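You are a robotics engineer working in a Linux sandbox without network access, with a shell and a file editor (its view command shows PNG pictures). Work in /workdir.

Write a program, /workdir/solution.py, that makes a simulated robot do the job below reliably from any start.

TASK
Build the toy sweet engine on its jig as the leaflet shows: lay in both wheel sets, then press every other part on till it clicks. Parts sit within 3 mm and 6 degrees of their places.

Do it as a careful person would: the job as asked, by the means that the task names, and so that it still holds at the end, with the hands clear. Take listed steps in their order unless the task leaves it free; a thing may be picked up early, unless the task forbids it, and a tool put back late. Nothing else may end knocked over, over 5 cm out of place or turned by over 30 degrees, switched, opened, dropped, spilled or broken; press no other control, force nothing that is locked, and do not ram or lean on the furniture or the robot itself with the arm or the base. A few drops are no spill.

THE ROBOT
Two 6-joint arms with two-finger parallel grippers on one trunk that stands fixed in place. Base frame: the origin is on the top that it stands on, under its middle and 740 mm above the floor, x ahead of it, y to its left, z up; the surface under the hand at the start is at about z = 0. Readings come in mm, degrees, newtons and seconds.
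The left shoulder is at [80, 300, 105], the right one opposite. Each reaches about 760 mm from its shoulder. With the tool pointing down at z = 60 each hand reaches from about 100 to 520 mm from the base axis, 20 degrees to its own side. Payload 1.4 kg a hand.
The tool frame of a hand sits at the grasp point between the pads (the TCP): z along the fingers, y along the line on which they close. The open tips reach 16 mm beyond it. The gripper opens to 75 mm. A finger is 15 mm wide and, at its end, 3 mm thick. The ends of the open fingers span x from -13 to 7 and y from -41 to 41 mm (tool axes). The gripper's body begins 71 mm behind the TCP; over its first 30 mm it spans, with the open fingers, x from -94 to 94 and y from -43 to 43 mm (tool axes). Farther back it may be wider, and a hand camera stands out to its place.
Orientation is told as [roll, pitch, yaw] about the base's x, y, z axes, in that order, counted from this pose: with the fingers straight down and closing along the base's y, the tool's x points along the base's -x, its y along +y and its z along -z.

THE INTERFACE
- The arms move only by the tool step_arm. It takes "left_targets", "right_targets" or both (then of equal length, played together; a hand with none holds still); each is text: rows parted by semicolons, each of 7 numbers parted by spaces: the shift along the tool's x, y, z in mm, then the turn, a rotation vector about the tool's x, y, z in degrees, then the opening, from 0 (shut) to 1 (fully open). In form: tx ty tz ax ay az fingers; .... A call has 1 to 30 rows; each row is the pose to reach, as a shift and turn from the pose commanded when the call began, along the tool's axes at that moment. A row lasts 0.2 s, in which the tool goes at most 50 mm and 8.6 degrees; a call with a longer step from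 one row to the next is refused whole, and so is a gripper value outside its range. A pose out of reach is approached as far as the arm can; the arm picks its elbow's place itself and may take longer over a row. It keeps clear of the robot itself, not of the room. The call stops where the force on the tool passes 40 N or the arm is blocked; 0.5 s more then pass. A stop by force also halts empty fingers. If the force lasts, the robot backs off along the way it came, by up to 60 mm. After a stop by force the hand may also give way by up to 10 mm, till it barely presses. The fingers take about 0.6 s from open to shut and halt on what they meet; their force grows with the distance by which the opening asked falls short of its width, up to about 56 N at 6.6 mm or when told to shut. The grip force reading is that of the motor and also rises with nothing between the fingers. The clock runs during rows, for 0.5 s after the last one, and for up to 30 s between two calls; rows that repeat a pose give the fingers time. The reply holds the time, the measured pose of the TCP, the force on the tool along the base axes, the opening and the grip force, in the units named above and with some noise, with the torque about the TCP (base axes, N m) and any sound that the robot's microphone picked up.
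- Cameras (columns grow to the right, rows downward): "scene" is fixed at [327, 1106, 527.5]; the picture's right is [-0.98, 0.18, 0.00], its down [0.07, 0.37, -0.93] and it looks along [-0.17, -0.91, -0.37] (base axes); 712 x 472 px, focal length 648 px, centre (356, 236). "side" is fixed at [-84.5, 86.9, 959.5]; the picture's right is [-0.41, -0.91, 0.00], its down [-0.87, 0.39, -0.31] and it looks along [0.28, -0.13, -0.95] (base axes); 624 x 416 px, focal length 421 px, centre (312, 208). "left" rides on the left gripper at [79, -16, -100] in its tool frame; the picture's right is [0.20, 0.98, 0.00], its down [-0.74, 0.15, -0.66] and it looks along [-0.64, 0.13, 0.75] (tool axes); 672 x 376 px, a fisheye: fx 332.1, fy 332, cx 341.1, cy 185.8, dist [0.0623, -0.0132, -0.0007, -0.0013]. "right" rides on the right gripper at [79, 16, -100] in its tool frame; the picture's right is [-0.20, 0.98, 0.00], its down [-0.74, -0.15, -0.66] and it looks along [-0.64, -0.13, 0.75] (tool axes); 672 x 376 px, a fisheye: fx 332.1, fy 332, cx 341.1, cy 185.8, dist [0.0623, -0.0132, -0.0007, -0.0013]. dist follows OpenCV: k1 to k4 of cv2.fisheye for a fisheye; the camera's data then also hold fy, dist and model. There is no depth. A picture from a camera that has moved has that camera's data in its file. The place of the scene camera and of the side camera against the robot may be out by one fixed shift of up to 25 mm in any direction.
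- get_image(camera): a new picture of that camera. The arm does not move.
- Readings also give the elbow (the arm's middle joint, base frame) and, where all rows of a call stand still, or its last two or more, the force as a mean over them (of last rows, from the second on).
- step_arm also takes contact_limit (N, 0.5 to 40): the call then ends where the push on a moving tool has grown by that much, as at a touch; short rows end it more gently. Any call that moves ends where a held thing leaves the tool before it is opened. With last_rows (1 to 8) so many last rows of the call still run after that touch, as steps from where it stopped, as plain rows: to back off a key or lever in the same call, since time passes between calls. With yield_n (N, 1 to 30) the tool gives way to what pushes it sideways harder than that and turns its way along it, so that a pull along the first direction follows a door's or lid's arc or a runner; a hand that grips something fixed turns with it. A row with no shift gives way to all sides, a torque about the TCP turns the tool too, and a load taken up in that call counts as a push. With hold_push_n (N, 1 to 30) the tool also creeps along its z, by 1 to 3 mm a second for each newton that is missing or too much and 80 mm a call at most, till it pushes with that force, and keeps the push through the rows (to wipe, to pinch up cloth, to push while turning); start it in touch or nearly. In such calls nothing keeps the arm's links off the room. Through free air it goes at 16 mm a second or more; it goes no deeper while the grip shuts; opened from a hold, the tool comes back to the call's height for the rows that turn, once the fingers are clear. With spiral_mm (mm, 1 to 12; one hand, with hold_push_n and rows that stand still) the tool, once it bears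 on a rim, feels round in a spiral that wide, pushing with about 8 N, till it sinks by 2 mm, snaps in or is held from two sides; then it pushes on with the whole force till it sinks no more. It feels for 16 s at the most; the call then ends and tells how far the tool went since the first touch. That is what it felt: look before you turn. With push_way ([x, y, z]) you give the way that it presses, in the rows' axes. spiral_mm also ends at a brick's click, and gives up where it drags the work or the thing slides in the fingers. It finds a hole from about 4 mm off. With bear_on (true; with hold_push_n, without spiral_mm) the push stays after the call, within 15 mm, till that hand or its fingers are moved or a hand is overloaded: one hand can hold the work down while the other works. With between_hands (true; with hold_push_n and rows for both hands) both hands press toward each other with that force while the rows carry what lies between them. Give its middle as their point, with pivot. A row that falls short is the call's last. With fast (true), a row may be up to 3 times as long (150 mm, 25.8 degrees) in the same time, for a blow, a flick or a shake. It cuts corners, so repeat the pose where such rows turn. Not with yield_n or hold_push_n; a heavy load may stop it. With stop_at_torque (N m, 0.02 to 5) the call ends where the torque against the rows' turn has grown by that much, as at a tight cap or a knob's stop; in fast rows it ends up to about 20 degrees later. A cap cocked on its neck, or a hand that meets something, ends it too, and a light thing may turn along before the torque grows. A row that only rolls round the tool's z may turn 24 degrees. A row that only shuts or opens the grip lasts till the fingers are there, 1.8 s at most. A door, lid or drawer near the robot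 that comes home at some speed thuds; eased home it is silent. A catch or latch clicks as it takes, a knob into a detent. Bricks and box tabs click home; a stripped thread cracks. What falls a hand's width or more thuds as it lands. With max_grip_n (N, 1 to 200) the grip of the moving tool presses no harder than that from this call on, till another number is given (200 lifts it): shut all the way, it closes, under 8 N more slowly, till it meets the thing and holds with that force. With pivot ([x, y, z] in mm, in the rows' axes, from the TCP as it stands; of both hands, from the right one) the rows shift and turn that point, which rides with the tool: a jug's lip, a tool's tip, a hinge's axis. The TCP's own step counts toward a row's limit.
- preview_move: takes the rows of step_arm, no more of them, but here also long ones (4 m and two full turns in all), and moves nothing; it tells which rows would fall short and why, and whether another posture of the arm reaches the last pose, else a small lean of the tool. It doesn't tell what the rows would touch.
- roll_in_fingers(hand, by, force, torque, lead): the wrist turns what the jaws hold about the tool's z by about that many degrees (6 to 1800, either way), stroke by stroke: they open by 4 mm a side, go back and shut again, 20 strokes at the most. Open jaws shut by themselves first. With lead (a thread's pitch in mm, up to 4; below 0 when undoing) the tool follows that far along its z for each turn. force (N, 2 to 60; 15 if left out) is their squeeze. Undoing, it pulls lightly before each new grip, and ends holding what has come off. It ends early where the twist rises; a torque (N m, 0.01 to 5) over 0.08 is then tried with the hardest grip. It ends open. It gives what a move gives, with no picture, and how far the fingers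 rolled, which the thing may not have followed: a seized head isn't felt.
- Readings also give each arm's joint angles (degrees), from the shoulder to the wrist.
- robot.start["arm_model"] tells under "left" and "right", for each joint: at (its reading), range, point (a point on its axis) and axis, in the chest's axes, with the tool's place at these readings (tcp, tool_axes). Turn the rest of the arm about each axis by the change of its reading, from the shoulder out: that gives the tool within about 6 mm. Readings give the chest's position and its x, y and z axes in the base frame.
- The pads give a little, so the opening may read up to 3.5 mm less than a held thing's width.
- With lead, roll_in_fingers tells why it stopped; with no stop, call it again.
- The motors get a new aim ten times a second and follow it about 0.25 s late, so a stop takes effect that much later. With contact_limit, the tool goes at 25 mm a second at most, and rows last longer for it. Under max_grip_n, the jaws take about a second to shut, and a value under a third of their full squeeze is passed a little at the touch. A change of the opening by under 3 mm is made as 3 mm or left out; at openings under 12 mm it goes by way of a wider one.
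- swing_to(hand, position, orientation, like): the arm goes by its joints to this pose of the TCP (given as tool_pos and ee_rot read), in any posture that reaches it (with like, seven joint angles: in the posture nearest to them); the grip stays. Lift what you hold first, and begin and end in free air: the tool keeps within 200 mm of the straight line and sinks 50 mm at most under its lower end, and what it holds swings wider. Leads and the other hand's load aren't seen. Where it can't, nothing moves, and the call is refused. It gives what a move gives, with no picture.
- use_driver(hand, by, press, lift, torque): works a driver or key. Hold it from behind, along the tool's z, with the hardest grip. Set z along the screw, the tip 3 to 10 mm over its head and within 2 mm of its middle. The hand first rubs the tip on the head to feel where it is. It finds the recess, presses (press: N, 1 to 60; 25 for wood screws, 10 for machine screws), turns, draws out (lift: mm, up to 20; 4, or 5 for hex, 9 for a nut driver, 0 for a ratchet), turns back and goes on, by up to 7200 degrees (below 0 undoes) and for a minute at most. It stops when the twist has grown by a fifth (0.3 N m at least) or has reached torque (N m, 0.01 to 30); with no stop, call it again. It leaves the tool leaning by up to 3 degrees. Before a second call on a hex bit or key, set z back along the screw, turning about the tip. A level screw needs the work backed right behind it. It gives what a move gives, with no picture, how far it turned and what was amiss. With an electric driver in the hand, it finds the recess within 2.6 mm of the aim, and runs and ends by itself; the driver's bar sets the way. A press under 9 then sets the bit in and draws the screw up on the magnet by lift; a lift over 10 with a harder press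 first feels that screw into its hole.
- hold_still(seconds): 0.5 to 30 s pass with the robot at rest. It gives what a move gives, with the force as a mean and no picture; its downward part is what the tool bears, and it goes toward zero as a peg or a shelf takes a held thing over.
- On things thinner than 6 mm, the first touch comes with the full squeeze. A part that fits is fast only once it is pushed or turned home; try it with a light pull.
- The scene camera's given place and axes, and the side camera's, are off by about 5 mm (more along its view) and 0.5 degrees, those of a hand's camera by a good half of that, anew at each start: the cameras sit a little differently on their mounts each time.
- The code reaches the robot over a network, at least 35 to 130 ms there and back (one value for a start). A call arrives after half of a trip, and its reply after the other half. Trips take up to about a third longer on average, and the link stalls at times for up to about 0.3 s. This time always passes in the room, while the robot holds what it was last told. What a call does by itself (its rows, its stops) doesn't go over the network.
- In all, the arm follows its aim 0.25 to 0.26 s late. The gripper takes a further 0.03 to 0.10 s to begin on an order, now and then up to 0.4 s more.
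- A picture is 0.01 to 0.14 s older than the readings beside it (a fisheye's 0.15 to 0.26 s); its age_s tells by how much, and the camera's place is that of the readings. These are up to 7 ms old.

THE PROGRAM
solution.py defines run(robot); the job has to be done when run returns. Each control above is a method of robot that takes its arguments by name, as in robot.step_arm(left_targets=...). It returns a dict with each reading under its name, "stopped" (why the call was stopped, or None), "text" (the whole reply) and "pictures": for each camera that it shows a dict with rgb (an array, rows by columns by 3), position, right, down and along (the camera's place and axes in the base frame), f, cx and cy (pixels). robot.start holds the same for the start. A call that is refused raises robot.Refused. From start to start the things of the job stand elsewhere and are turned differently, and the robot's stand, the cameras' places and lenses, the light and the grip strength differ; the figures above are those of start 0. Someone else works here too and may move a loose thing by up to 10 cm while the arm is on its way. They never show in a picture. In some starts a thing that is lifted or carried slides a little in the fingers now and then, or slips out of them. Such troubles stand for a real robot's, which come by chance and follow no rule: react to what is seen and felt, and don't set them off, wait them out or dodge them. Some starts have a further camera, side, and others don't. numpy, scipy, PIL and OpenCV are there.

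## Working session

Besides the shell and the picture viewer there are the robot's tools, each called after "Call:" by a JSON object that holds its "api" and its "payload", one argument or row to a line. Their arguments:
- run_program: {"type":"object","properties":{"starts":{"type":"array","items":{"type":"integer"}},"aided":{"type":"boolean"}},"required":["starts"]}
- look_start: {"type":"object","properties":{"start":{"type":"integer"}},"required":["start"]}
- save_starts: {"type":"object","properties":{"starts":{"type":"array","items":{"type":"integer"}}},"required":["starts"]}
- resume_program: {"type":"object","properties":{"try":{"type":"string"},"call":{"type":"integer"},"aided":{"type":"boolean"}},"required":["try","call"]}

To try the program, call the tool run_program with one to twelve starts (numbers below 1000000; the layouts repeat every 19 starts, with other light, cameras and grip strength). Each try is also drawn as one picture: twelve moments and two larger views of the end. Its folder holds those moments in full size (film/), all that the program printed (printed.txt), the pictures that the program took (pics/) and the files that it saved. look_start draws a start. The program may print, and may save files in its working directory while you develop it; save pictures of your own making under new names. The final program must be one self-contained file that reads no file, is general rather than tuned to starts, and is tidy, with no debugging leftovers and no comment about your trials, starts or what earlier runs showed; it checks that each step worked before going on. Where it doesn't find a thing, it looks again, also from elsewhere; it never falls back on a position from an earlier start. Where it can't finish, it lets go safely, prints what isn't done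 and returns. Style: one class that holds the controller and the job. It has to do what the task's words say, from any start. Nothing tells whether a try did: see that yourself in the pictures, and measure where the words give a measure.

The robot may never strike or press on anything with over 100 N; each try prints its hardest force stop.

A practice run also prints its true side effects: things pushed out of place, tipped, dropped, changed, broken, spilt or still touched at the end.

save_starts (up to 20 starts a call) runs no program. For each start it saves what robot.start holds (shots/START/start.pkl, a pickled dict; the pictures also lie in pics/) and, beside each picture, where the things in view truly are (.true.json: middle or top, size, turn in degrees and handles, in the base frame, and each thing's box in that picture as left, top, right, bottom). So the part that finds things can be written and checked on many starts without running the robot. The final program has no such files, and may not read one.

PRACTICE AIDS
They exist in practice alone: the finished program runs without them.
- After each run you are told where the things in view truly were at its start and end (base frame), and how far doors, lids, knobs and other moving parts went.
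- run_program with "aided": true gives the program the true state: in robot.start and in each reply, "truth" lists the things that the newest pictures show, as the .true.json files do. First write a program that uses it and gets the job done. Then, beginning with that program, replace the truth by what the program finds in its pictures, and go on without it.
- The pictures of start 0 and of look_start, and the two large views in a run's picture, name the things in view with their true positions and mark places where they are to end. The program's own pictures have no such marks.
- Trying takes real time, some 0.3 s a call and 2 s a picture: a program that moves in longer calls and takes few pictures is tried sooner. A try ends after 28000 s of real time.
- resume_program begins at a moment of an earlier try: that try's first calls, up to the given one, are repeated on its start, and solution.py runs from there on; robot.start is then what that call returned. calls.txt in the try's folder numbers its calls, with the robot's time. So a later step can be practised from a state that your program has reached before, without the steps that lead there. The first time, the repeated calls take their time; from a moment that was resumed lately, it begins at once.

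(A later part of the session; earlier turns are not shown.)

```bash
cd /workdir && cat src/c_*.py src/d_*.py
```

```text
# ---------------------------------------------------------------- pictures

def project(lens, points):
    off_axis = np.hypot(points[..., 0], points[..., 1]) + 1e-9
    angle = np.arctan2(off_axis, points[..., 2])
    scale = angle * np.polyval([*lens["dist"][::-1], 1], np.minimum(angle, 1.3) ** 2) / off_axis
    return points[..., :2] * scale[..., None] * (lens["f"], lens["fy"]) + (lens["cx"], lens["cy"])


def rays(lens, pixels):
    flat = (pixels - (lens["cx"], lens["cy"])) / (lens["f"], lens["fy"])
    angle = radius = norm(flat, axis=-1, keepdims=True) + 1e-9
    for _ in range(5):
        angle = radius / np.polyval([*lens["dist"][::-1], 1], angle ** 2)
    return np.concatenate([flat * np.sin(angle) / radius, np.cos(angle)], -1)


def camera_pose(picture):
    u, _, v = np.linalg.svd(np.array([picture["right"], picture["down"], picture["along"]]).T)
    pose = shift(*picture["position"])
    pose[:3, :3] = u @ v
    return pose


def features(rgb, table):
    """Brightness and two chroma values, all relative to the table; shade changes only the first."""
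    red, green, blue = np.moveaxis(np.log((rgb + 12) / (table + 12)), -1, 0)
    return np.stack([(red + green + blue) / 3, 2 * (red - green), 2 * blue - red - green], -1)


PALETTE = features(TINTS, TINTS[TABLE])


def likeness():
    """How well each colour of a model (row) agrees with each label of a pixel (column)."""
    table = np.eye(len(TINTS))
    for colour, labels, credit in ((GREY, [TABLE, BLACK], 0.3), (BLACK, [GREY], 0.6), (WHITE, [GREY, TABLE, BLUE], 1),
                                   (SWEETS, range(GREY, WHITE), 1), (SWEETS, [TABLE], 0.5), (RED_HOLE, [RED, BLACK], 1),
                                   (ORANGE_HOLE, [ORANGE, YELLOW, RED, BLACK], 1), (GREEN_HOLE, [GREEN, BLACK], 1),
                                   (BLUE_HOLE, [BLUE, BLACK], 1), (GREEN, [BLACK], 0.4), (BLUE, [BLACK], 0.4)):
        table[colour, list(labels)] = credit
    return table


LIKENESS = likeness()


def table_colour(rgb, guess):
    """The table is the warmest of the pale surfaces; an earlier estimate gives its chroma at once."""
    pixels = cv2.blur(rgb, (5, 5))[::4, ::4].reshape(-1, 3)
    pixels = pixels[(pixels.min(1) > 50) & (pixels.max(1) < np.minimum(1.75 * pixels.min(1), 250))]
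    if guess is None:
        warmth = pixels[:, 0] / pixels[:, 2]
        guess = np.median(pixels[warmth > np.percentile(warmth, 75)], 0)
    for _ in range(3):
        alike = pixels[norm(features(pixels, guess)[:, 1:], axis=1) < 0.1]
        if len(alike) > 300:
            guess = np.median(alike, 0)
    return guess


def prepare(picture, guess):
    """What the fits need of a picture: colour features, linear light and a label for each pixel."""
    rgb = picture["rgb"].astype(np.float32)
    table = table_colour(rgb, guess)
    smooth = cv2.GaussianBlur(rgb, (0, 0), 0.7)
    hue, saturation, value = cv2.split(cv2.cvtColor((smooth + 4) * TINTS[TABLE] / table, cv2.COLOR_RGB2HSV))
    vivid = np.array([RED, ORANGE, YELLOW, GREEN, BLUE, RED])[np.digitize(hue, (14, 38, 75, 180, 290))]
    labels = np.where(value < 68, BLACK, GREY)
    soft = features(cv2.GaussianBlur(rgb, (0, 0), 1.5), table)
    bare = (np.abs(soft[..., 1]) < 0.08) & (np.abs(soft[..., 2]) < 0.09) & (soft[..., 0] > -0.55)
    labels[bare] = TABLE
    needed = np.where(vivid >= GREEN, 0.6, 1)
    labels = np.where((saturation > 0.4 * needed) & (saturation * value > 17 * needed), vivid, labels).astype(np.uint8)
    return Record(lens=picture, table=table, features=features(smooth, table), light=(rgb / 140) ** 2.2 * 64,
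                  labels=labels, size=np.array(labels.shape[::-1]))


def cast(items, directions):
    """Depth, colour and number of the first item on each ray. Items are (shape, pose in the camera)."""
    depth, colour = np.full(len(directions), np.inf), np.full(len(directions), TABLE)
    owner = np.full(len(directions), -1)
    for number, (model, pose) in enumerate(items):
        eye, local = -pose[:3, 3] @ pose[:3, :3], directions @ pose[:3, :3]
        middles = model.middles - eye
        near = (middles ** 2).sum(1) - (local @ middles.T) ** 2 < model.radii ** 2
        for k in np.flatnonzero(near.any(0)):
            rows, planes = np.flatnonzero(near[:, k]), model.planes[k]
            slope = local[rows] @ planes[:, :3].T + 1e-12
            reach = -(planes[:, :3] @ eye + planes[:, 3]) / slope
            enter, leave = np.where(slope < 0, reach, -np.inf).max(1), np.where(slope > 0, reach, np.inf).min(1)
            hit = (enter > 0) & (enter < leave) & (enter < depth[rows])
            depth[rows[hit]], colour[rows[hit]], owner[rows[hit]] = enter[hit], model.colours[k], number
    return depth, colour, owner


def outline(view, item, others):
    """The visible edge samples of an item, with the colours expected on both sides."""
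    model, pose = item
    sight = -pose[:3, 3] @ pose[:3, :3] - model.points
    a, b = [(normals * sight).sum(1) for normals in model.normals]
    rows = np.flatnonzero((a * b < 0) | (model.sharp & (a > 0) & (b > 0)))
    points = carry(pose, model.points[rows])
    pixels = project(view.lens, points)
    inside = (pixels > 3).all(1) & (pixels < view.size - 4).all(1) & (points[:, 2] > 10)
    rows, points, pixels = rows[inside], points[inside], pixels[inside]
    along = 10 * (project(view.lens, points + 0.1 * model.spans[rows] @ pose[:3, :3].T) - pixels)
    length, distance = norm(along, axis=1) + 1e-9, norm(points, axis=1)
    across = along[:, ::-1] * (1, -1) / length[:, None]
    directions = rays(view.lens, np.vstack([pixels, pixels - 1.2 * across, pixels + 1.2 * across]))
    depth, colour, owner = [x.reshape(3, -1) for x in cast([item, *others], directions)]
    seen = (depth[0] > distance - 0.35) & (owner[1:] == 0).any(0) & ~((owner[1:] > 0) & (depth[1:] < distance - 4)).any(0)
    return Record(points=model.points[rows[seen]], across=across[seen], sides=colour[1:, seen],
                  weight=np.minimum(length[seen] / 3, 1.5), plain=(colour[1] == colour[2])[seen])


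def profiles(image, pixels, across, steps):
    along = across[:, ::-1] * (-1, 1)
    spots = [(pixels + k * along)[:, None] + steps[:, None] * across[:, None] for k in (-1, 0, 1)]
    return sum(cv2.remap(image, s.astype(np.float32), None, cv2.INTER_CUBIC, borderMode=cv2.BORDER_REPLICATE) for s in spots) / 3


def find_edges(view, edge, pixels, reach):
    """For each sample: how far off the picture's edge is, in pixels, and how sure that is (0 to 1)."""
    steps = np.arange(-reach - 2.5, reach + 2.6, 0.5)
    colours, light = profiles(view.features, pixels, edge.across, steps), profiles(view.light, pixels, edge.across, steps)
    change, slope, steps = colours[:, 6:] - colours[:, :-6], norm(light[:, 4:-2] - light[:, 2:-4], axis=2), steps[3:-3]
    before, after = PALETTE[edge.sides]
    contrast = (after - before) / np.maximum(norm(after - before, axis=1), 0.1)[:, None] ** 2
    merit = np.einsum("nsk,nk->ns", change, contrast)
    merit = np.where(edge.plain[:, None], np.clip(np.abs(change[..., 0]) / 0.25, 0, 1.5), merit.clip(0, 1) + 0.1 * merit.clip(0, 2))
    merit /= 1 + np.minimum(((colours[:, :-6, 1:] - before[:, None, 1:]) ** 2).sum(2),
                            ((colours[:, 6:, 1:] - after[:, None, 1:]) ** 2).sum(2)) / 0.36
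    rows = np.arange(len(pixels))
    best = (merit * np.exp(-0.5 * (steps / (1.2 * reach)) ** 2))[:, 2:-2].argmax(1) + 2
    nearby = np.clip(best[:, None] + np.arange(-3, 4), 1, len(steps) - 2)
    top = nearby[rows, slope[rows[:, None], nearby].argmax(1)]
    left, middle, right = (slope[rows, top + k] for k in (-1, 0, 1))
    peak = (middle >= left) & (middle >= right)
    offset = steps[top] + peak * 0.25 * (left - right) / np.minimum(left - 2 * middle + right, -1e-3)
    strength = middle / 12 / (light[rows, top + 3].mean(1).clip(1) / 64) ** 0.55
    return offset, np.clip((merit[rows, best] - 0.15) / 0.22, 0, 1) * np.where(peak, 1, 0.2) * strength.clip(0, 1) ** 2


def align(view, items, others, spread, reach):
    """Moves the items onto the picture's edges, as far as their joint covariance lets them.

    Steps are twists about each item's centre. Gives the new items and, for each, the
    information matrix and gradient of its edges and the share of them that were found in place."""
    starts = [pose @ shift(*model.centre) for model, pose in items]
    step, stiffness = np.zeros((len(items), 6)), inv(spread)
    reaches = [r for r in (24, 16, 10, 6) if r < 1.5 * reach] + [4, 3, 2]
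    for number, reach in enumerate(reaches):
        if number == 0 or reach in (10, 4, 2):
            edges = [outline(view, item, items[:k] + items[k + 1:] + others) for k, item in enumerate(items)]
        terms = []
        for (model, pose), edge in zip(items, edges):
            if len(edge.points) == 0:
                terms.append((np.zeros((0, 6)), np.zeros(0), np.zeros(0)))
                continue
            pixels = project(view.lens, carry(pose, edge.points + 0.01 * np.eye(4, 3, -1)[:, None]))
            gradient = ((pixels[1:] - pixels[0]) * edge.across).sum(2).T / 0.01
            offset, sure = find_edges(view, edge, pixels[0], reach)
            jacobian = np.c_[gradient, np.radians(np.cross(edge.points - model.centre, gradient))]
            terms.append((jacobian, offset, sure * edge.weight * np.where(edge.plain, 0.5 * (reach < 5), 1)))
        change = np.zeros_like(step)
        for scale in (0.6, 0.6, 0.4, 0.25, 0.25):
            weights = [w / (1 + ((r - j @ c) / (scale * reach)) ** 2) / (0.75 * reach ** 2) for (j, r, w), c in zip(terms, change)]
            information = [j.T @ (j * w[:, None]) for (j, _, _), w in zip(terms, weights)]
            pull = np.array([j.T @ (w * r) for (j, r, _), w in zip(terms, weights)])
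            change = np.linalg.solve(block_diag(*information) + stiffness, pull.ravel() - stiffness @ step.ravel()).reshape(-1, 6)
        step += change
        items = [(model, start @ twist(s) @ shift(*-model.centre)) for (model, _), start, s in zip(items, starts, step)]
    fits = []
    for edge, (j, r, w), h, g, c in zip(edges, terms, information, pull, change):
        length = (edge.weight * np.where(edge.plain, 0.15, 1)).sum()
        found = (w * np.where(edge.plain, 0.3, 1) * np.exp(-0.5 * (r - j @ c) ** 2)).sum()
        fits.append(Record(information=h, gradient=g - h @ c, length=length, found=found / (length + 1e-6)))
    return items, fits


def window_round(view, middle, radius, count=700):
    """Rays and labels of pixels that cover a ball given in the camera frame, and the share inside the picture."""
    grid = lattice(*[np.linspace(-1, 1, round((count * 4 / np.pi) ** 0.5))] * 2)
    side = np.cross(middle, (0, 1, 0.01))
    axes = np.array([side / norm(side), np.cross(middle, side) / norm(np.cross(middle, side))])
    points = middle + radius * grid[norm(grid, axis=1) <= 1] @ axes
    pixels = np.rint(project(view.lens, points)).astype(int)
    inside = (pixels >= 0).all(1) & (pixels < view.size).all(1) & (points[:, 2] > 10)
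    labels = view.labels[pixels[:, 1].clip(0, view.size[1] - 1), pixels[:, 0].clip(0, view.size[0] - 1)]
    return Record(rays=points / norm(points, axis=1, keepdims=True), labels=labels, inside=inside)


def overlap(patch, item, behind):
    """How well an item explains the colours of a patch, and the share of it that is in sight.
    behind is what cast gives there for all else that is known."""
    depth, colour, owner = cast([item], patch.rays)
    shown = (depth < behind[0]) & patch.inside
    stray = (patch.labels >= BLACK) & (behind[1] < BLACK) & ~shown & patch.inside
    agreeing = LIKENESS[colour, patch.labels] * shown
    return agreeing.sum() / max(shown.sum() + stray.sum(), 1), shown.sum() / max((owner == 0).sum(), 1)


def silhouettes(view, items, margin):
    """A mask of the pixels on or near the items."""
    mask = np.zeros(view.labels.shape, np.uint8)
    for model, pose in items:
        points = carry(pose, model.points)
        if points[:, 2].max() > 10:
            for corners in model.solids:
                middles = (corners[:, None] + corners[None, ::max(1, len(corners) // 8)]).reshape(-1, 3) / 2
                points = carry(pose, np.vstack([corners, middles]))
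                if (points[:, 2] > 1).sum() > 2:
                    cv2.fillConvexPoly(mask, cv2.convexHull(np.rint(project(view.lens, points[points[:, 2] > 1])).astype(np.int32)), 1)
    return cv2.dilate(mask, np.ones((2 * margin + 1,) * 2, np.uint8)) > 0


def on_level(camera, direction, height):
    """Where a ray of the camera meets a level plane."""
    direction = camera[:3, :3] @ direction
    return camera[:3, 3] + direction * (height - camera[2, 3]) / min(direction[2], -0.01)


def colour_seeds(view, camera, kind, hidden):
    """Directions of the blobs on the table that have a part's colour and roughly its size."""
    mask = cv2.morphologyEx(((view.labels == kind.colour) & ~hidden).astype(np.uint8), cv2.MORPH_OPEN, np.ones((3, 3)))
    _, _, stats, centroids = cv2.connectedComponentsWithStats(mask)
    coloured = rays(view.lens, np.argwhere(mask[::2, ::2])[:, ::-1] * 2.0)
    height, seeds = carry(kind.faces[0], kind.key)[2], []
    for area, direction in zip(stats[1:, cv2.CC_STAT_AREA], rays(view.lens, centroids[1:])):
        place = on_level(camera, direction, height)
        distance = norm(place - camera[:3, 3])
        angle = kind.key_radius / distance
        filling = area / (np.pi * (angle * view.lens["f"]) ** 2)
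        if distance > 600 or not (-30 < place[0] < 580 and abs(place[1]) < 620 and 0.03 < filling < 1.5):
            continue
        for width in (2, 1.5, 1.25, 1.25):
            middle = coloured[coloured @ direction > np.cos(width * angle)].sum(0) + 1e-6 * direction
            direction = middle / norm(middle)
        if all(direction @ other < np.cos(0.3 * angle) for other in seeds):
            seeds.append(direction)
    return seeds


def rough_poses(view, camera, kind, direction, others):
    """The best few resting poses (merit, face, pose) of a part for a blob, judged by colours alone.
    A blob with no table round it, such as a drawing on the leaflet, has none."""
    eye, height = inv(camera), carry(kind.faces[0], kind.key)[2]
    radius = 1.2 * norm(kind.shape.corners - kind.key, axis=1).max()
    middle = carry(eye, on_level(camera, direction, height))
    patch = window_round(view, middle, radius + 12, 400)
    ring, expected = patch.inside & (norm(np.cross(patch.rays, middle), axis=1) > radius), cast(others, patch.rays)[1]
    if (ring & (expected == TABLE) & (patch.labels != TABLE)).sum() > 0.6 * ring.sum():
        return []
    patch = window_round(view, middle, radius, 900)
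    behind, found = cast(others, patch.rays), []
    for number, face in enumerate(kind.faces):
        key, poses, merits = carry(face, kind.key), [], []
        for yaw in range(0, 360 // (kind.order if abs(face[2, 2]) > 0.99 else 1), 12 if radius > 60 else 20):
            pose = shift(*on_level(camera, direction, key[2])) @ turn("z", yaw) @ shift(*-key) @ face
            depth, colour, _ = cast([(kind.shape, eye @ pose)], patch.rays)
            mine = (colour == kind.colour) & (depth < behind[0]) & patch.inside
            if mine.sum() > 15:
                pose = shift(*on_level(camera, direction, key[2]) - on_level(camera, patch.rays[mine].mean(0), key[2])) @ pose
            poses.append(pose)
            merits.append(overlap(patch, (kind.shape, eye @ pose), behind)[0])
        peaks = (merits >= np.roll(merits, 1)) & (merits >= np.roll(merits, -1))
        found += [(merits[k], number, poses[k]) for k in np.flatnonzero(peaks)]
    return sorted(found, key=lambda entry: -entry[0])[:6]


# ---------------------------------------------------------------- free space and holds

MAP_CORNER, MAP_CELL, MAP_SIZE = np.array([-160.0, -720.0]), 2.0, (420, 720)
VOXEL_LEVELS = np.r_[3, 10:100:10, 100:281:20]
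VOXELS = lattice(MAP_CORNER[0] + 5 + 10 * np.arange(MAP_SIZE[0] // 5), MAP_CORNER[1] + 5 + 10 * np.arange(MAP_SIZE[1] // 5), VOXEL_LEVELS)
# The robot's own mast and the feet of its arms, with their heights.
OWN_BODY = [disc(BLACK, "z", (0, 0), 50, (0, 60))[1], disc(BLACK, "z", (0, 0), 32, (0, 140))[1], lattice((-160, -25), (-20, 20), (0, 900)),
            *[disc(BLACK, "z", (60, 300 * s), 55, (0, 160))[1] for s in BOTH],
            *[lattice((15, 105), (200 * s, 400 * s), (0, 22)) for s in BOTH]]
LEAFLET_SLOPE, WALL_HEIGHT = 2.3, 900
FLOOR = VOXELS[::len(VOXEL_LEVELS), :2].reshape(MAP_SIZE[0] // 5, MAP_SIZE[1] // 5, 2)
WRIST = lattice((-45, 45), (-45, 45), (-45, 45))
FINGER_MARGINS, BODY_MARGINS = (2, 4, 8, 14), (6, 12, 20, 32)
CROWDING = np.array([1000, 3, 1, 0.3, 0])


def map_cells(points):
    return ((points[..., :2] - MAP_CORNER) / MAP_CELL).astype(int).clip(0, np.array(MAP_SIZE) - 1)


def ceilings(heights, solids):
    """For each margin, the height above which a point keeps that margin from everything on the table."""
    heights = np.kron(heights, np.ones((5, 5))).astype(np.float32)
    for corners in sorted(solids, key=lambda c: c[:, 2].max()):
        layer = np.zeros_like(heights)
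        outline_cells = np.rint(((corners[:, 1::-1] - MAP_CORNER[::-1]) / MAP_CELL - 0.5) * 16).astype(np.int32)
        cv2.fillConvexPoly(layer, cv2.convexHull(outline_cells), float(corners[:, 2].max()), shift=4)
        heights = np.maximum(heights, layer)
    heights[heights <= 0] = -100
    grown, reached = {}, 0
    for margin in sorted(FINGER_MARGINS + BODY_MARGINS):
        size = 2 * round((margin - reached) / MAP_CELL) + 1
        heights, reached = cv2.dilate(heights, cv2.getStructuringElement(cv2.MORPH_ELLIPSE, (size, size))), margin
        grown[margin] = heights + margin
    return grown


def beyond(seen):
    """The cells past the table's two ends as far as it has been seen; a wall may stand there, a little askew."""
    patches, _ = label(binary_opening(seen, np.ones((2, 2))))
    table = FLOOR[(patches > 0) & (np.bincount(patches.ravel())[patches] > 150)]
    outside = np.abs(FLOOR[..., 1]) > 710
    for angle, side in lattice(np.radians(range(-15, 16, 3)), BOTH):
        outward = np.array([np.sin(angle), side * np.cos(angle)])
        outside |= FLOOR @ outward > np.max(table @ outward, initial=0)
    return outside & (np.abs(FLOOR[..., 1]) > 440)


def crowding(space, poses, points, margins):
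    """What it costs to have these points of the hand so near to other things."""
    costs = []
    for start in range(0, len(poses), 4000):
        placed = carry(poses[start:start + 4000], points)
        cells = map_cells(placed)
        cells = cells[..., 0] * MAP_SIZE[1] + cells[..., 1]
        costs.append(CROWDING[sum((placed[..., 2] > space[margin].take(cells)).all(1) for margin in margins)])
    return np.concatenate(costs) if costs else np.zeros(0)


def holds_of(kind):
    """All ways to hold a part: the tool's pose in the part's frame, the width held and the opening for it."""
    holds = []
    for rank, (axis, width, point, depth) in enumerate(kind.grips):
        across = shift(*point) @ {"x": turn("z", 90), "y": np.eye(4), "z": turn("x", 90)}[axis]
        for yaw, tilt in lattice((0, 180), range(-180, 180, 5)):
            pose = across @ turn("z", yaw) @ turn("y", tilt) @ DOWN @ shift(-1, 0, depth - 16)
            holds.append(Record(pose=pose, width=width, gap=min(width + 16, 75), rank=rank))
    return holds


def tilt_of(tool):
    return np.degrees(np.arccos(np.clip(-tool[..., 2, 2], -1, 1)))


def setting_down(kind, face, hold):
    """The part's pose when a hold leaves it on a face, how far it then leans, and the cost of being so near the table."""
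    tool = face @ hold.pose
    if abs(tool[2, 1]) > 0.2 or tilt_of(tool) > 62:
        return None
    fingers, body = hand_points(hold.gap)
    for lean in (0, 4, 8, 12):
        pose = tool @ turn("y", lean * np.sign(-tool[2, 0])) @ inv(hold.pose)
        pose = shift(*-carry(pose, kind.shape.centre)[:2], -carry(pose, kind.shape.corners)[:, 2].min()) @ pose
        room = carry(pose @ hold.pose, body)[:, 2].min()
        if room > 8 and carry(pose @ hold.pose, fingers)[:, 2].min() > 1.2:
            return Record(pose=pose, lean=lean, cost=0.15 * lean + 0.1 * max(0, 18 - room) + 0.01 * tilt_of(tool))
    return None


def symmetries(kind, pose):
    """Turns of a part that change nothing about how it stands."""
    return turn("z", np.arange(0, 360, 360 // kind.order) if abs(pose[2, 2]) > 0.95 else np.zeros(1))
```

```bash
cd /workdir && cat src/e_*.py src/f_*.py
```

```text
# ---------------------------------------------------------------- the controller

# Spreads of a pose (three shifts, three turns), in the axes of what it rests on.
ANYWHERE = (25, 25, 0.3, 0.3, 0.3, 20)
NUDGED = (3, 3, 0.3, 0.3, 0.3, 6)
IN_THE_JIG = (0.5, 0.7, 0.3, 0.1, 0.1, 0.6)
JOSTLED = (0.2, 0.4, 0, 0, 0, 0.5)
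IN_THE_SLOTS = (0.5, 0.7, 0.3, 0.3, 0.1, 2)
SEATED = (0.25, 0.25, 0.3, 0.3, 0.2, 0.3)
IN_THE_FINGERS = (0.3, 0.1, 0.3, 0.5, 1, 0.5)
SLID = (2.5, 0.2, 2.5, 1.5, 8, 1.5)
MODEL_ERROR = np.square([0.12, 0.12, 0.12, 0.15, 0.15, 0.15])
BELIEVED = 0.5
PULSE_SCATTER = np.array([0.06, 0.22, 0.22, 0.12, 0.18, 0.12])
REGRASP_COST = 4
GRIP = 30
PROBING_FORCE, PRESSING_FORCE = 8, 35
PEG_HEIGHT, SLOT_DEPTH = 6, 9
# Where to aim beside the seat, try by try, along and across the fingers.
SEARCH = [(0, 0), (0, 0), (1.2, 0), (-1.2, 0), (0, 1.2), (0, -1.2), (2.2, 0), (-2.2, 0)]


class EngineBuilder:
    """Keeps the estimate of arms and parts, moves the arms and does the job."""

    def __init__(self, robot):
        self.robot = robot
        ends = np.cumsum([36] * len(HANDS) + [6] * len(SHAPES))
        self.block = {name: slice(end - (36 if name in HANDS else 6), end) for name, end in zip([*HANDS, *SHAPES], ends)}
        means, spreads = (np.concatenate(column) for column in zip(*ARM_ERRORS.values()))
        self.state = np.r_[means, means, np.zeros(6 * len(SHAPES))]
        self.covariance = np.diag(np.r_[spreads, spreads, np.ones(6 * len(SHAPES))] ** 2)
        self.things, self.arms, self.clicks = {}, {}, 0
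        self.votes = np.zeros((3, len(VOXELS)), bool)
        for hand in HANDS:
            tool = self.tool_reading(robot.start, hand)
            q = backward(inv(shoulder(hand)) @ tool)
            self.arms[hand] = Record(q=q, aim=q, lag=np.zeros(6), opening=1.0, table=None, gap=robot.start[hand + "_finger_gap"],
                                     friction=np.c_[FRICTION, np.tile([0.16, 0, 0], (6, 1))], stiction=np.full(6, 0.15),
                                     friction_spread=np.tile(np.diag([0.2, 0.06, 0.05, 0.2]) ** 2, (6, 1, 1)), avoid=[],
                                     mount=inv(tool) @ camera_pose(robot.start["pictures"][hand]))

    # ------------------------------------------------------------ where things are

    @staticmethod
    def tool_reading(reply, hand):
        roll, pitch, yaw = reply[hand + "_ee_rot"]
        return shift(*reply[hand + "_tool_pos"]) @ turn("z", yaw) @ turn("y", pitch) @ turn("x", roll) @ DOWN

    def errors(self, hand, state=None):
        values = (self.state if state is None else state)[..., self.block[hand]]
        return Record(**{name: values[..., 6 * k:6 * k + 6] for k, name in enumerate(ARM_ERRORS)})

    def tool(self, hand, state=None, q=None):
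        """The tool's true pose at the present or at given joint readings."""
        arm, error = self.arms[hand], self.errors(hand, state)
        q = arm.q if q is None else q
        torque = gravity_torque(q) - GAIN * (arm.aim - arm.q)
        true = q + error.offset + error.flex * torque + error.play * arm.lag + error.wander
        return shoulder(hand) @ twist(error.stand) @ forward(true)

    def camera(self, hand, state=None):
        return self.tool(hand, state) @ self.arms[hand].mount @ twist(self.errors(hand, state).camera)

    def joints_for(self, hand, tool):
        """The joint readings at which the tool truly has a pose; for many poses, without the arm's flex."""
        error = self.errors(hand)
        q = backward(inv(shoulder(hand) @ twist(error.stand)) @ tool) - error.offset
        if tool.ndim == 2:
            q = q - error.play * self.arms[hand].lag - error.wander
            q = q - error.flex * gravity_torque(q)
        return q

    def frame(self, name, state=None):
        """The pose of a thing, a hand, a finger (hand, side) or the table (None)."""
        state = self.state if state is None else state
        if name is None:
            return np.eye(4)
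        if name in HANDS:
            return self.tool(name, state)
        if isinstance(name, tuple):
            return self.tool(name[0], state) @ shift(y=name[1] * self.arms[name[0]].gap / 2)
        thing = self.things[name]
        return self.frame(thing.parent, state) @ thing.anchor @ twist(state[..., self.block[name]]) @ thing.rest

    def place(self, name, parent, local, spread, face=0):
        """Starts the estimate of a thing afresh, at a pose relative to what it rests on."""
        anchor, block = shift(*carry(local, SHAPES[name].centre)), self.block[name]
        self.things[name] = Record(parent=parent, anchor=anchor, rest=inv(anchor) @ local, face=face, merit=BELIEVED, doubts=0)
        self.state[block], self.covariance[block], self.covariance[:, block] = 0, 0, 0
        self.loosen(name, spread)

    def loosen(self, name, spread):
        axis = np.r_[0, 0, 0, self.things[name].rest[:3, :3] @ SHAPES[name].axis]
        visible = np.eye(6) - np.outer(axis, axis)
        self.covariance[self.block[name], self.block[name]] += visible @ np.diag(np.square(spread)) @ visible

    def middle(self, name):
        return carry(self.frame(name), SHAPES[name].centre)

    def loose(self):
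        return [name for name in PARTS if name in self.things and self.things[name].parent is None]

    def probes(self):
        """The state, followed by copies that each differ a little in one entry."""
        return self.state + 1e-3 * np.eye(len(self.state) + 1, len(self.state), -1)

    def hand_over(self, name, parent, spread):
        """Lets a thing ride on another parent from now on, keeping what is known of it."""
        probes, block, face = self.probes(), self.block[name], self.things[name].face
        local = inv(self.frame(parent, probes)) @ self.frame(name, probes)
        covariance = self.covariance.copy()
        self.place(name, parent, local[0], spread, face)
        jacobian, thing = np.eye(len(self.state)), self.things[name]
        jacobian[block] = untwist(inv(thing.anchor) @ local[1:] @ inv(thing.rest)).T / 1e-3
        self.covariance = jacobian @ covariance @ jacobian.T
        self.loosen(name, spread)

    def note_joints(self, hand, q, passed=()):
        """Takes in new joint readings: the links trail in their play, and the small errors wander."""
        arm, first = self.arms[hand], self.block[hand].start + 6 * list(ARM_ERRORS).index("wander")
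        link = arm.q + PLAY * arm.lag
        for motor in [*passed, q]:
            link = np.clip(link, motor - PLAY, motor + PLAY)
        lag, kept, block = (link - q) / PLAY, np.exp(-np.abs(q - arm.q) / 6), slice(first, first + 6)
        self.state[block] *= kept
        self.covariance[block] *= kept[:, None]
        self.covariance[:, block] *= kept
        fresh = np.square(ARM_ERRORS["wander"][1]) * (1 - kept ** 2) + (0.03 * (lag - arm.lag)) ** 2
        self.covariance[block, block] += np.diag(fresh)
        arm.q, arm.lag = q, lag

    # ------------------------------------------------------------ seeing

    def sight(self, hand, names):
        """Things as (shape, pose in the hand's camera), and how their poses change with the state."""
        probes = self.probes()
        eye, items, rows = inv(self.camera(hand, probes)), [], []
        for name in names:
            model, poses = FINGERS[name[1]] if isinstance(name, tuple) else SHAPES[name], eye @ self.frame(name, probes)
            items.append((model, poses[0]))
            centred = poses @ shift(*model.centre)
            rows.append(untwist(inv(centred[0]) @ centred[1:]).T / 1e-3)
        return items, np.vstack(rows)

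    def scenery(self, hand, without=()):
        """All that is known, as items in the hand's camera."""
        eye = inv(self.camera(hand))
        items = [(SHAPES[name], eye @ self.frame(name)) for name, thing in self.things.items()
                 if name not in without and not thing.doubts]
        items += [(FINGERS[side], eye @ self.frame((hand, side))) for side in BOTH if (hand, side) not in without]
        return items + [(RAIL, eye @ self.tool(hand))]

    def fit(self, view, names, reach=None, without=()):
        """Fits things to a picture without believing it yet."""
        items, jacobian = self.sight(view.hand, names)
        spread = jacobian @ self.covariance @ jacobian.T + np.diag(np.tile(MODEL_ERROR, len(names)))
        if reach is None:
            sizes = np.sqrt(np.diag(spread)).reshape(-1, 2, 3).max(2)
            reach = max(2.5 * view.lens["f"] * (size[0] + np.radians(size[1]) * model.radius) / norm(carry(pose, model.centre))
                        for size, (model, pose) in zip(sizes, items))
        others = self.scenery(view.hand, [*names, *without])
        expected, (items, fits) = items, align(view, items, others, spread, reach)
        for k, ((model, pose), fit) in enumerate(zip(items, fits)):
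            patch = window_round(view, carry(pose, model.centre), 1.15 * model.radius)
            fit.overlap, fit.shown = overlap(patch, items[k], cast(items[:k] + items[k + 1:] + others, patch.rays))
            fit.pose, fit.merit = pose, fit.overlap * np.sqrt(fit.found)
            apart, own = untwist(shift(*-model.centre) @ inv(expected[k][1]) @ pose @ shift(*model.centre)), slice(6 * k, 6 * k + 6)
            fit.surprise = apart @ np.linalg.solve(np.eye(6) + fit.information @ spread[own, own], fit.information @ apart)
        return dict(zip(names, fits))

    def absorb(self, hand, fits):
        """The filter's update with fitted poses."""
        prior, noise = self.state.copy(), np.diag(np.tile(MODEL_ERROR, len(fits)))
        information = block_diag(*[fit.information for fit in fits.values()])
        gradient = np.concatenate([fit.gradient for fit in fits.values()])
        for _ in range(3):
            items, jacobian = self.sight(hand, list(fits))
            apart = np.concatenate([untwist(shift(*-model.centre) @ inv(fit.pose) @ pose @ shift(*model.centre))
                                    for fit, (model, pose) in zip(fits.values(), items)]) + jacobian @ (prior - self.state)
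            spread = jacobian @ self.covariance @ jacobian.T + noise
            gain = self.covariance @ jacobian.T @ inv(np.eye(len(noise)) + information @ spread)
            self.state = prior + gain @ (gradient - information @ apart)
        self.covariance -= gain @ information @ jacobian @ self.covariance
        self.covariance = (self.covariance + self.covariance.T) / 2

    def allow_slide(self, view, name):
        """Frees the estimate of a held part if the picture shows that it has moved in the fingers."""
        fast, covariance = self.fit(view, [name])[name], self.covariance.copy()
        self.loosen(name, SLID)
        slid = self.fit(view, [name])[name]
        if slid.length < 8 or slid.merit < max(0.4, fast.merit + (-0.03 if fast.surprise > 20 else 0.1)):
            self.covariance = covariance

    def track(self, view):
        """Updates the known things in view; gives the fits of all that were tried."""
        eye, names = inv(self.camera(view.hand)), []
        for name in self.things:
            middle = carry(eye @ self.frame(name), SHAPES[name].centre)
            distance = norm(middle)
            margin = view.lens["f"] * SHAPES[name].radius / distance * 0.6
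            if distance < 520 and middle[2] > 0 and np.all(np.abs(project(view.lens, middle) - view.size / 2) < view.size / 2 + margin):
                names.append(name)
        if not names:
            return {}
        for name in self.held(view.hand):
            self.allow_slide(view, name)
        fits = self.fit(view, names)
        good = [name for name, fit in fits.items() if fit.merit > 0.4 and fit.length > 8]
        if good:
            self.absorb(view.hand, fits if len(good) == len(names) else self.fit(view, good))
        for name, fit in fits.items():
            thing = self.things[name]
            if fit.shown > 0.55 and fit.length > 12:
                thing.doubts = 0 if name in good else thing.doubts + 1
                thing.merit += 0.5 * (fit.merit - thing.merit)
        return fits

    def guess(self, name, face, pose):
        """Assumes a thing at a pose on the table; the jig brings the chassis along."""
        self.place(name, None, pose, ANYWHERE, face)
        if name == "jig":
            self.place("chassis", "jig", np.eye(4), IN_THE_JIG)
        return [name, "chassis"] if name == "jig" else [name]

    def spot(self, view, name, tracked, around=None):
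        """Searches a picture for a thing, and believes a find that fits better than the present estimate."""
        kind, camera, own = KINDS[name], self.camera(view.hand), [name, "chassis"] if name == "jig" else [name]
        others = self.scenery(view.hand, own)
        hidden = silhouettes(view, [item for item in others if item[0] is not JIG], 3)
        saved, best = (self.state, self.covariance, self.things), None
        for direction in colour_seeds(view, camera, kind, hidden):
            if around is not None and norm(on_level(camera, direction, 10)[:2] - around[:2]) > 150:
                continue
            candidates = rough_poses(view, camera, kind, direction, others)
            for rough, face, pose in candidates:
                if rough < max(0.35, 0.75 * candidates[0][0]):
                    break
                self.state, self.covariance, self.things = (copy.copy(entry) for entry in saved)
                fits = self.fit(view, self.guess(name, face, pose), 14 if kind.shape.radius > 50 else 8)
                merit = np.mean([fit.merit for fit in fits.values()])
                if fits[name].shown > 0.6 and merit > BELIEVED and (best is None or merit > best.merit):
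                    best = Record(merit=merit, face=face, pose=pose, fits=fits)
        self.state, self.covariance, self.things = saved
        if best is None:
            return
        old = self.things.get(name)
        if old is not None:
            fit = tracked.get(name)
            if best.merit < (fit.merit if fit is not None and fit.shown > 0.55 else min(old.merit, 0.68) * (old.doubts == 0)) + 0.04:
                return
        if old is None or old.parent is not None or not self.recognise(view, name, best):
            self.guess(name, best.face, best.pose)
            self.absorb(view.hand, best.fits)
        self.things[name].merit, self.things[name].doubts = best.merit, 0
        for other in self.loose():
            if other != name and norm(self.middle(other) - self.middle(name)) < 14:
                del self.things[other]

    def recognise(self, view, name, find):
        """Takes a find as a sighting of the unmoved thing if the present uncertainty allows that."""
        (item,), jacobian = self.sight(view.hand, [name])
        spread = jacobian @ self.covariance @ jacobian.T + np.diag([1.0, 1, 1, 9, 9, 9])
        centre = shift(*SHAPES[name].centre)
        for symmetry in symmetries(KINDS[name], self.frame(name)):
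            apart = untwist(inv(item[1] @ symmetry @ centre) @ find.fits[name].pose @ centre)
            if find.face == self.things[name].face and apart @ inv(spread) @ apart < 20:
                self.things[name].rest = self.things[name].rest @ symmetry
                self.absorb(view.hand, find.fits)
                return True
        return False

    def look(self, hand, wanted=(), around=None, fingers=False):
        """Takes a picture with a hand's camera, follows the known things and searches for the wanted ones.
        A search round a place also minds other parts that may have been moved there."""
        arm, picture = self.arms[hand], self.robot.get_image(camera=hand)["pictures"][hand]
        self.note_joints(hand, backward(inv(shoulder(hand)) @ camera_pose(picture) @ inv(arm.mount)))
        view = prepare(picture, arm.table)
        view.hand, arm.table = hand, view.table
        if fingers:
            self.absorb(hand, self.fit(view, [(hand, side) for side in BOTH]))
        view.fits = self.track(view)
        for name in wanted:
            self.spot(view, name, view.fits, around)
        for name in [] if around is None else self.loose():
            unseen = name in self.things and name not in wanted and (name not in view.fits or view.fits[name].merit < 0.4)
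            if unseen and norm(self.middle(name) - around) < 200:
                self.spot(view, name, view.fits, self.middle(name))
        return view

    def carve(self, view):
        """Space through which the bare table shows is free; other unexplained pixels speak for an obstacle."""
        points = carry(inv(self.camera(view.hand)), VOXELS)
        rows = np.flatnonzero(points[:, 2] > 20)
        pixels = np.rint(project(view.lens, points[rows])).astype(int)
        inside = (pixels >= 0).all(1) & (pixels < view.size).all(1)
        rows, (u, v) = rows[inside], pixels[inside].T
        scenery, size = self.scenery(view.hand), 5 * view.lens["f"] / norm(points[rows], axis=1)
        own, known = silhouettes(view, scenery[-3:], 12), silhouettes(view, scenery[:-3], 10)
        bare = (view.labels == TABLE) & ~own
        depth = [cv2.distanceTransform(mask.astype(np.uint8), cv2.DIST_L2, 3)[v, u] for mask in (bare, bare | known, bare | known | own)]
        self.votes[:, rows] |= [depth[0] > size, (depth[1] > size) & ~own[v, u], depth[2] < size]

    def walls(self):
        return WALL_HEIGHT * beyond(self.votes[0, ::len(VOXEL_LEVELS)].reshape(FLOOR.shape[:2]))

    def free_space(self, without=()):
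        """The ceilings over all that stands on the table, but for the named and the held things."""
        free, explained, blocked = self.votes.reshape(3, *FLOOR.shape[:2], -1)
        free = free | (explained & ~blocked)
        heights = np.where(free.any(2), VOXEL_LEVELS[free.argmax(2)] - 3, VOXEL_LEVELS[-1]).astype(np.float32)
        x, y = FLOOR[..., 0], FLOOR[..., 1]
        heights[(x < 90) | ((x < 150) & (np.abs(np.abs(y) - 300) < 130)) | (np.hypot(x, y) < 125)] = 0
        heights *= binary_opening(heights > 0, np.ones((2, 2)))
        leaflet = np.cumprod(heights[::-1] > 0, 0)[::-1]
        heights = np.where(leaflet, np.minimum(heights, 10 * LEAFLET_SLOPE * leaflet.cumsum(0)), heights)
        solids = [carry(self.frame(name), corners) for name, thing in self.things.items()
                  if name not in without and thing.parent not in HANDS for corners in SHAPES[name].solids]
        return ceilings(np.maximum(heights, self.walls()), OWN_BODY + solids)

    # ------------------------------------------------------------ moving

    def rows(self, hand, aims):
        """Rows that take the commanded pose through joint postures."""
        arm = self.arms[hand]
        steps = untwist(inv(forward(arm.aim)) @ forward(np.array(aims)))
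        for before, step in zip(steps[:, 3:], steps[1:, 3:]):
            if norm(step - before) > 180:
                step *= 1 - 360 / norm(step)
        return ";".join(" ".join(f"{value:.3f}" for value in (*step, arm.opening)) for step in steps)

    @staticmethod
    def subdivide(start, postures, length, angle):
        """Postures along straight lines in joint space, no farther apart than given."""
        path = []
        for q in postures:
            step = untwist(inv(forward(start)) @ forward(start + (q - start) * 0.05)) * 20
            count = int(max(norm(step[:3]) / length, norm(step[3:]) / angle)) + 1
            path += list(start + (q - start) * (np.arange(count)[:, None] + 1) / count)
            start = q
        return path

    def drag(self, hand, q, way=0):
        """How far ahead the joints must be commanded to move one way (1), the other (-1) or to rest (0)."""
        return (drag_terms(q, way) * self.arms[hand].friction).sum(1)

    def send(self, hand, aims, **options):
        """Commands postures, one row each, and takes in the readings. Gives whether all rows were done."""
        arm, aims = self.arms[hand], self.subdivide(self.arms[hand].aim, aims, 36, 7)
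        while aims:
            batch, aims = aims[:25], aims[25:]
            reply = self.robot.step_arm(**{hand + "_targets": self.rows(hand, batch)}, **options)
            q, passed = backward(inv(shoulder(hand)) @ self.tool_reading(reply, hand)), [arm.q]
            cut_short = bool(reply["stopped"]) or any("reach" in key for key in reply)
            for aim in batch:
                passed.append(np.clip(passed[-1], aim - FRICTION, aim + FRICTION))
            wide = np.ptp(passed, axis=0) > 1
            self.note_joints(hand, q, [] if cut_short else [np.where(wide, p + q - passed[-1], q) for p in passed[1:]])
            arm.aim, arm.gap, arm.force = q if cut_short else batch[-1], reply[hand + "_finger_gap"], reply[hand + "_force"]
            self.clicks += "snap" in str(reply.get("heard"))
            if cut_short:
                self.recover_command(hand, reply)
                return False
        return True

    def recover_command(self, hand, reply):
        """A stop leaves the commanded pose uncertain; this makes it the pose of the reply."""
        with suppress(self.robot.Refused):
            self.robot.swing_to(hand=hand, position=reply[hand + "_tool_pos"], orientation=reply[hand + "_ee_rot"],
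                                like=reply[hand + "_joint angles"])

    def glide(self, hand, postures, speed=30):
        """Moves through postures at so many mm a row, each joint commanded ahead by its drag, and learns that drag."""
        arm = self.arms[hand]
        path = np.array(self.subdivide(arm.q, postures, speed, speed / 5))
        way, run, aims = np.zeros(6), np.zeros(6), []
        for q, step in zip(path, np.diff(path, axis=0, prepend=[arm.q])):
            way, run = np.clip(way + step / 0.12, -1, 1), np.where(run * step < 0, 0, run) + step
            aims.append(q + self.drag(hand, q, way))
        if not self.send(hand, aims + aims[-1:]):
            return False
        terms, surprise = drag_terms(arm.q, way), np.clip(path[-1] - arm.q, -0.8, 0.8)
        for joint in np.flatnonzero(np.abs(run) > 1.2):
            spread = arm.friction_spread[joint]
            gain = spread @ terms[joint] / (terms[joint] @ spread @ terms[joint] + 0.2 ** 2)
            arm.friction[joint] += gain * surprise[joint]
            spread += np.diag([0.02, 0, 0, 0.02]) ** 2 - np.outer(gain, terms[joint] @ spread)
        return True

    def relax(self, hand):
        """Takes all push off a hand without moving it."""
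        arm = self.arms[hand]
        self.send(hand, self.subdivide(arm.aim, [arm.q + self.drag(hand, arm.q)], 10, 2))

    def set_gap(self, hand, gap, **options):
        self.arms[hand].opening = float(np.clip(gap / 75, 0, 1))
        self.send(hand, [self.arms[hand].aim] * 2, **options)

    def allowed(self, hand, postures):
        """Whether the robot would follow these postures; it knows its own body best."""
        path = self.subdivide(self.arms[hand].aim, postures, 50, 12)
        path = [path[k] for k in np.unique(np.linspace(0, len(path) - 1, 28).round().astype(int))]
        try:
            return "fall short" not in self.robot.preview_move(**{hand + "_targets": self.rows(hand, path)})["text"]
        except self.robot.Refused:
            return False

    def held(self, hand):
        return [name for name, thing in self.things.items() if thing.parent == hand]

    def travel(self, hand, goal, space=None, then=()):
        """Goes to a posture over everything on the table; the postures to follow must be allowed too."""
        arm, error = self.arms[hand], self.errors(hand)
        space, stand = space or self.free_space(), shoulder(hand) @ twist(error.stand)
        points = np.vstack([*hand_points(max(arm.gap, 75 * arm.opening)),
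                            *[carry(inv(self.tool(hand)) @ self.frame(name), SHAPES[name].points[::25]) for name in self.held(hand)]])
        ends, routes = np.array([arm.q, goal]), []
        heights = (stand @ forward(ends))[:, 2, 3]
        for level, inward in [(level, inward) for level in (0, 70, 100, 135, 175, 230) for inward in (0, 70)]:
            vias = raised(ends, np.maximum(level - heights, 0), inward * (norm(forward(ends)[:, :2, 3], axis=1) > 270))
            route = [*vias.clip(JOINT_LOW + 1, JOINT_HIGH - 1), goal]
            _, wrists, _, poses = stand @ links(np.array(self.subdivide(arm.q, route, 12, 4)) + error.offset)
            hazard = (crowding(space, poses, points, BODY_MARGINS) + crowding(space, wrists, WRIST, BODY_MARGINS)
                      + 1000 * (carry(poses, points)[..., 2].min(1) < 5))
            away = np.min([norm(poses[:, :2, 3] - poses[k, :2, 3], axis=1) for k in (0, -1)], 0) > 12
            routes.append((np.where(away, hazard, np.minimum(hazard, 3)).sum() + 0.12 * len(poses), route))
        for cost, route in sorted(routes, key=lambda entry: entry[0])[:3]:
            if cost < 1000 and self.allowed(hand, [*route, *then]):
                return self.glide(hand, route)
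        return False

    def park(self, hand):
        """Folds an arm away. It is left commanded to where it is, as a stop of the other arm would leave it."""
        arm = self.arms[hand]
        if np.abs(arm.q - PARKED[hand]).max() > 6 and not self.travel(hand, PARKED[hand]):
            self.glide(hand, [raised(arm.q, np.array(120.0), 40).clip(JOINT_LOW + 1, JOINT_HIGH - 1), PARKED[hand]], 20)
        if np.abs(arm.aim - arm.q).max() > 0.25:
            self.send(hand, [arm.q])

    def settle(self, hand, target, weights, tolerance, tries=6):
        """Brings the tool to target(), error weighted in the table's axes, with short pulses on as few joints as will do.
        Gives the number of pulses."""
        arm, boost = self.arms[hand], np.zeros((3, 6))
        for attempt in range(tries + 1):
            tool, goal = self.tool(hand), target()
            level = shift(*goal[:3, 3])
            error = untwist(inv(level) @ goal @ inv(tool) @ level) * weights
            if norm(error) < tolerance or attempt == tries:
                break
            jacobian = np.array([untwist(inv(level) @ self.tool(hand, q=arm.q + step) @ inv(tool) @ level)
                                 for step in 0.01 * np.eye(6)]).T / 0.01 * np.array(weights)[:, None]
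            scatter = (norm(jacobian, axis=0) * PULSE_SCATTER) ** 2
            options = []
            for chosen in lattice(*[(0, 1)] * 6)[1:]:
                step = np.linalg.solve((jacobian * chosen).T @ (jacobian * chosen) + 0.01 * np.eye(6), (jacobian * chosen).T @ error)
                options.append((norm(error - jacobian @ step) ** 2 + scatter @ chosen, step))
            step = min(options, key=lambda entry: entry[0])[1]
            way = np.sign(step.round(2)).astype(int)
            step[0] += self.errors(hand).play[0] * (arm.lag[0] + way[0]) * abs(way[0])
            goal, extra = arm.q + step, way * (arm.stiction + boost[way, range(6)])
            self.send(hand, [goal + self.drag(hand, goal, way) + extra] * 2 + [goal + self.drag(hand, goal)])
            short = np.clip((goal - arm.q) * way, -0.4, 0.4)
            boost[way, range(6)] += np.where(short > 0.7 * np.abs(step), 0.12, 0.5 * short)
            arm.stiction += 0.1 * short
        return attempt
```

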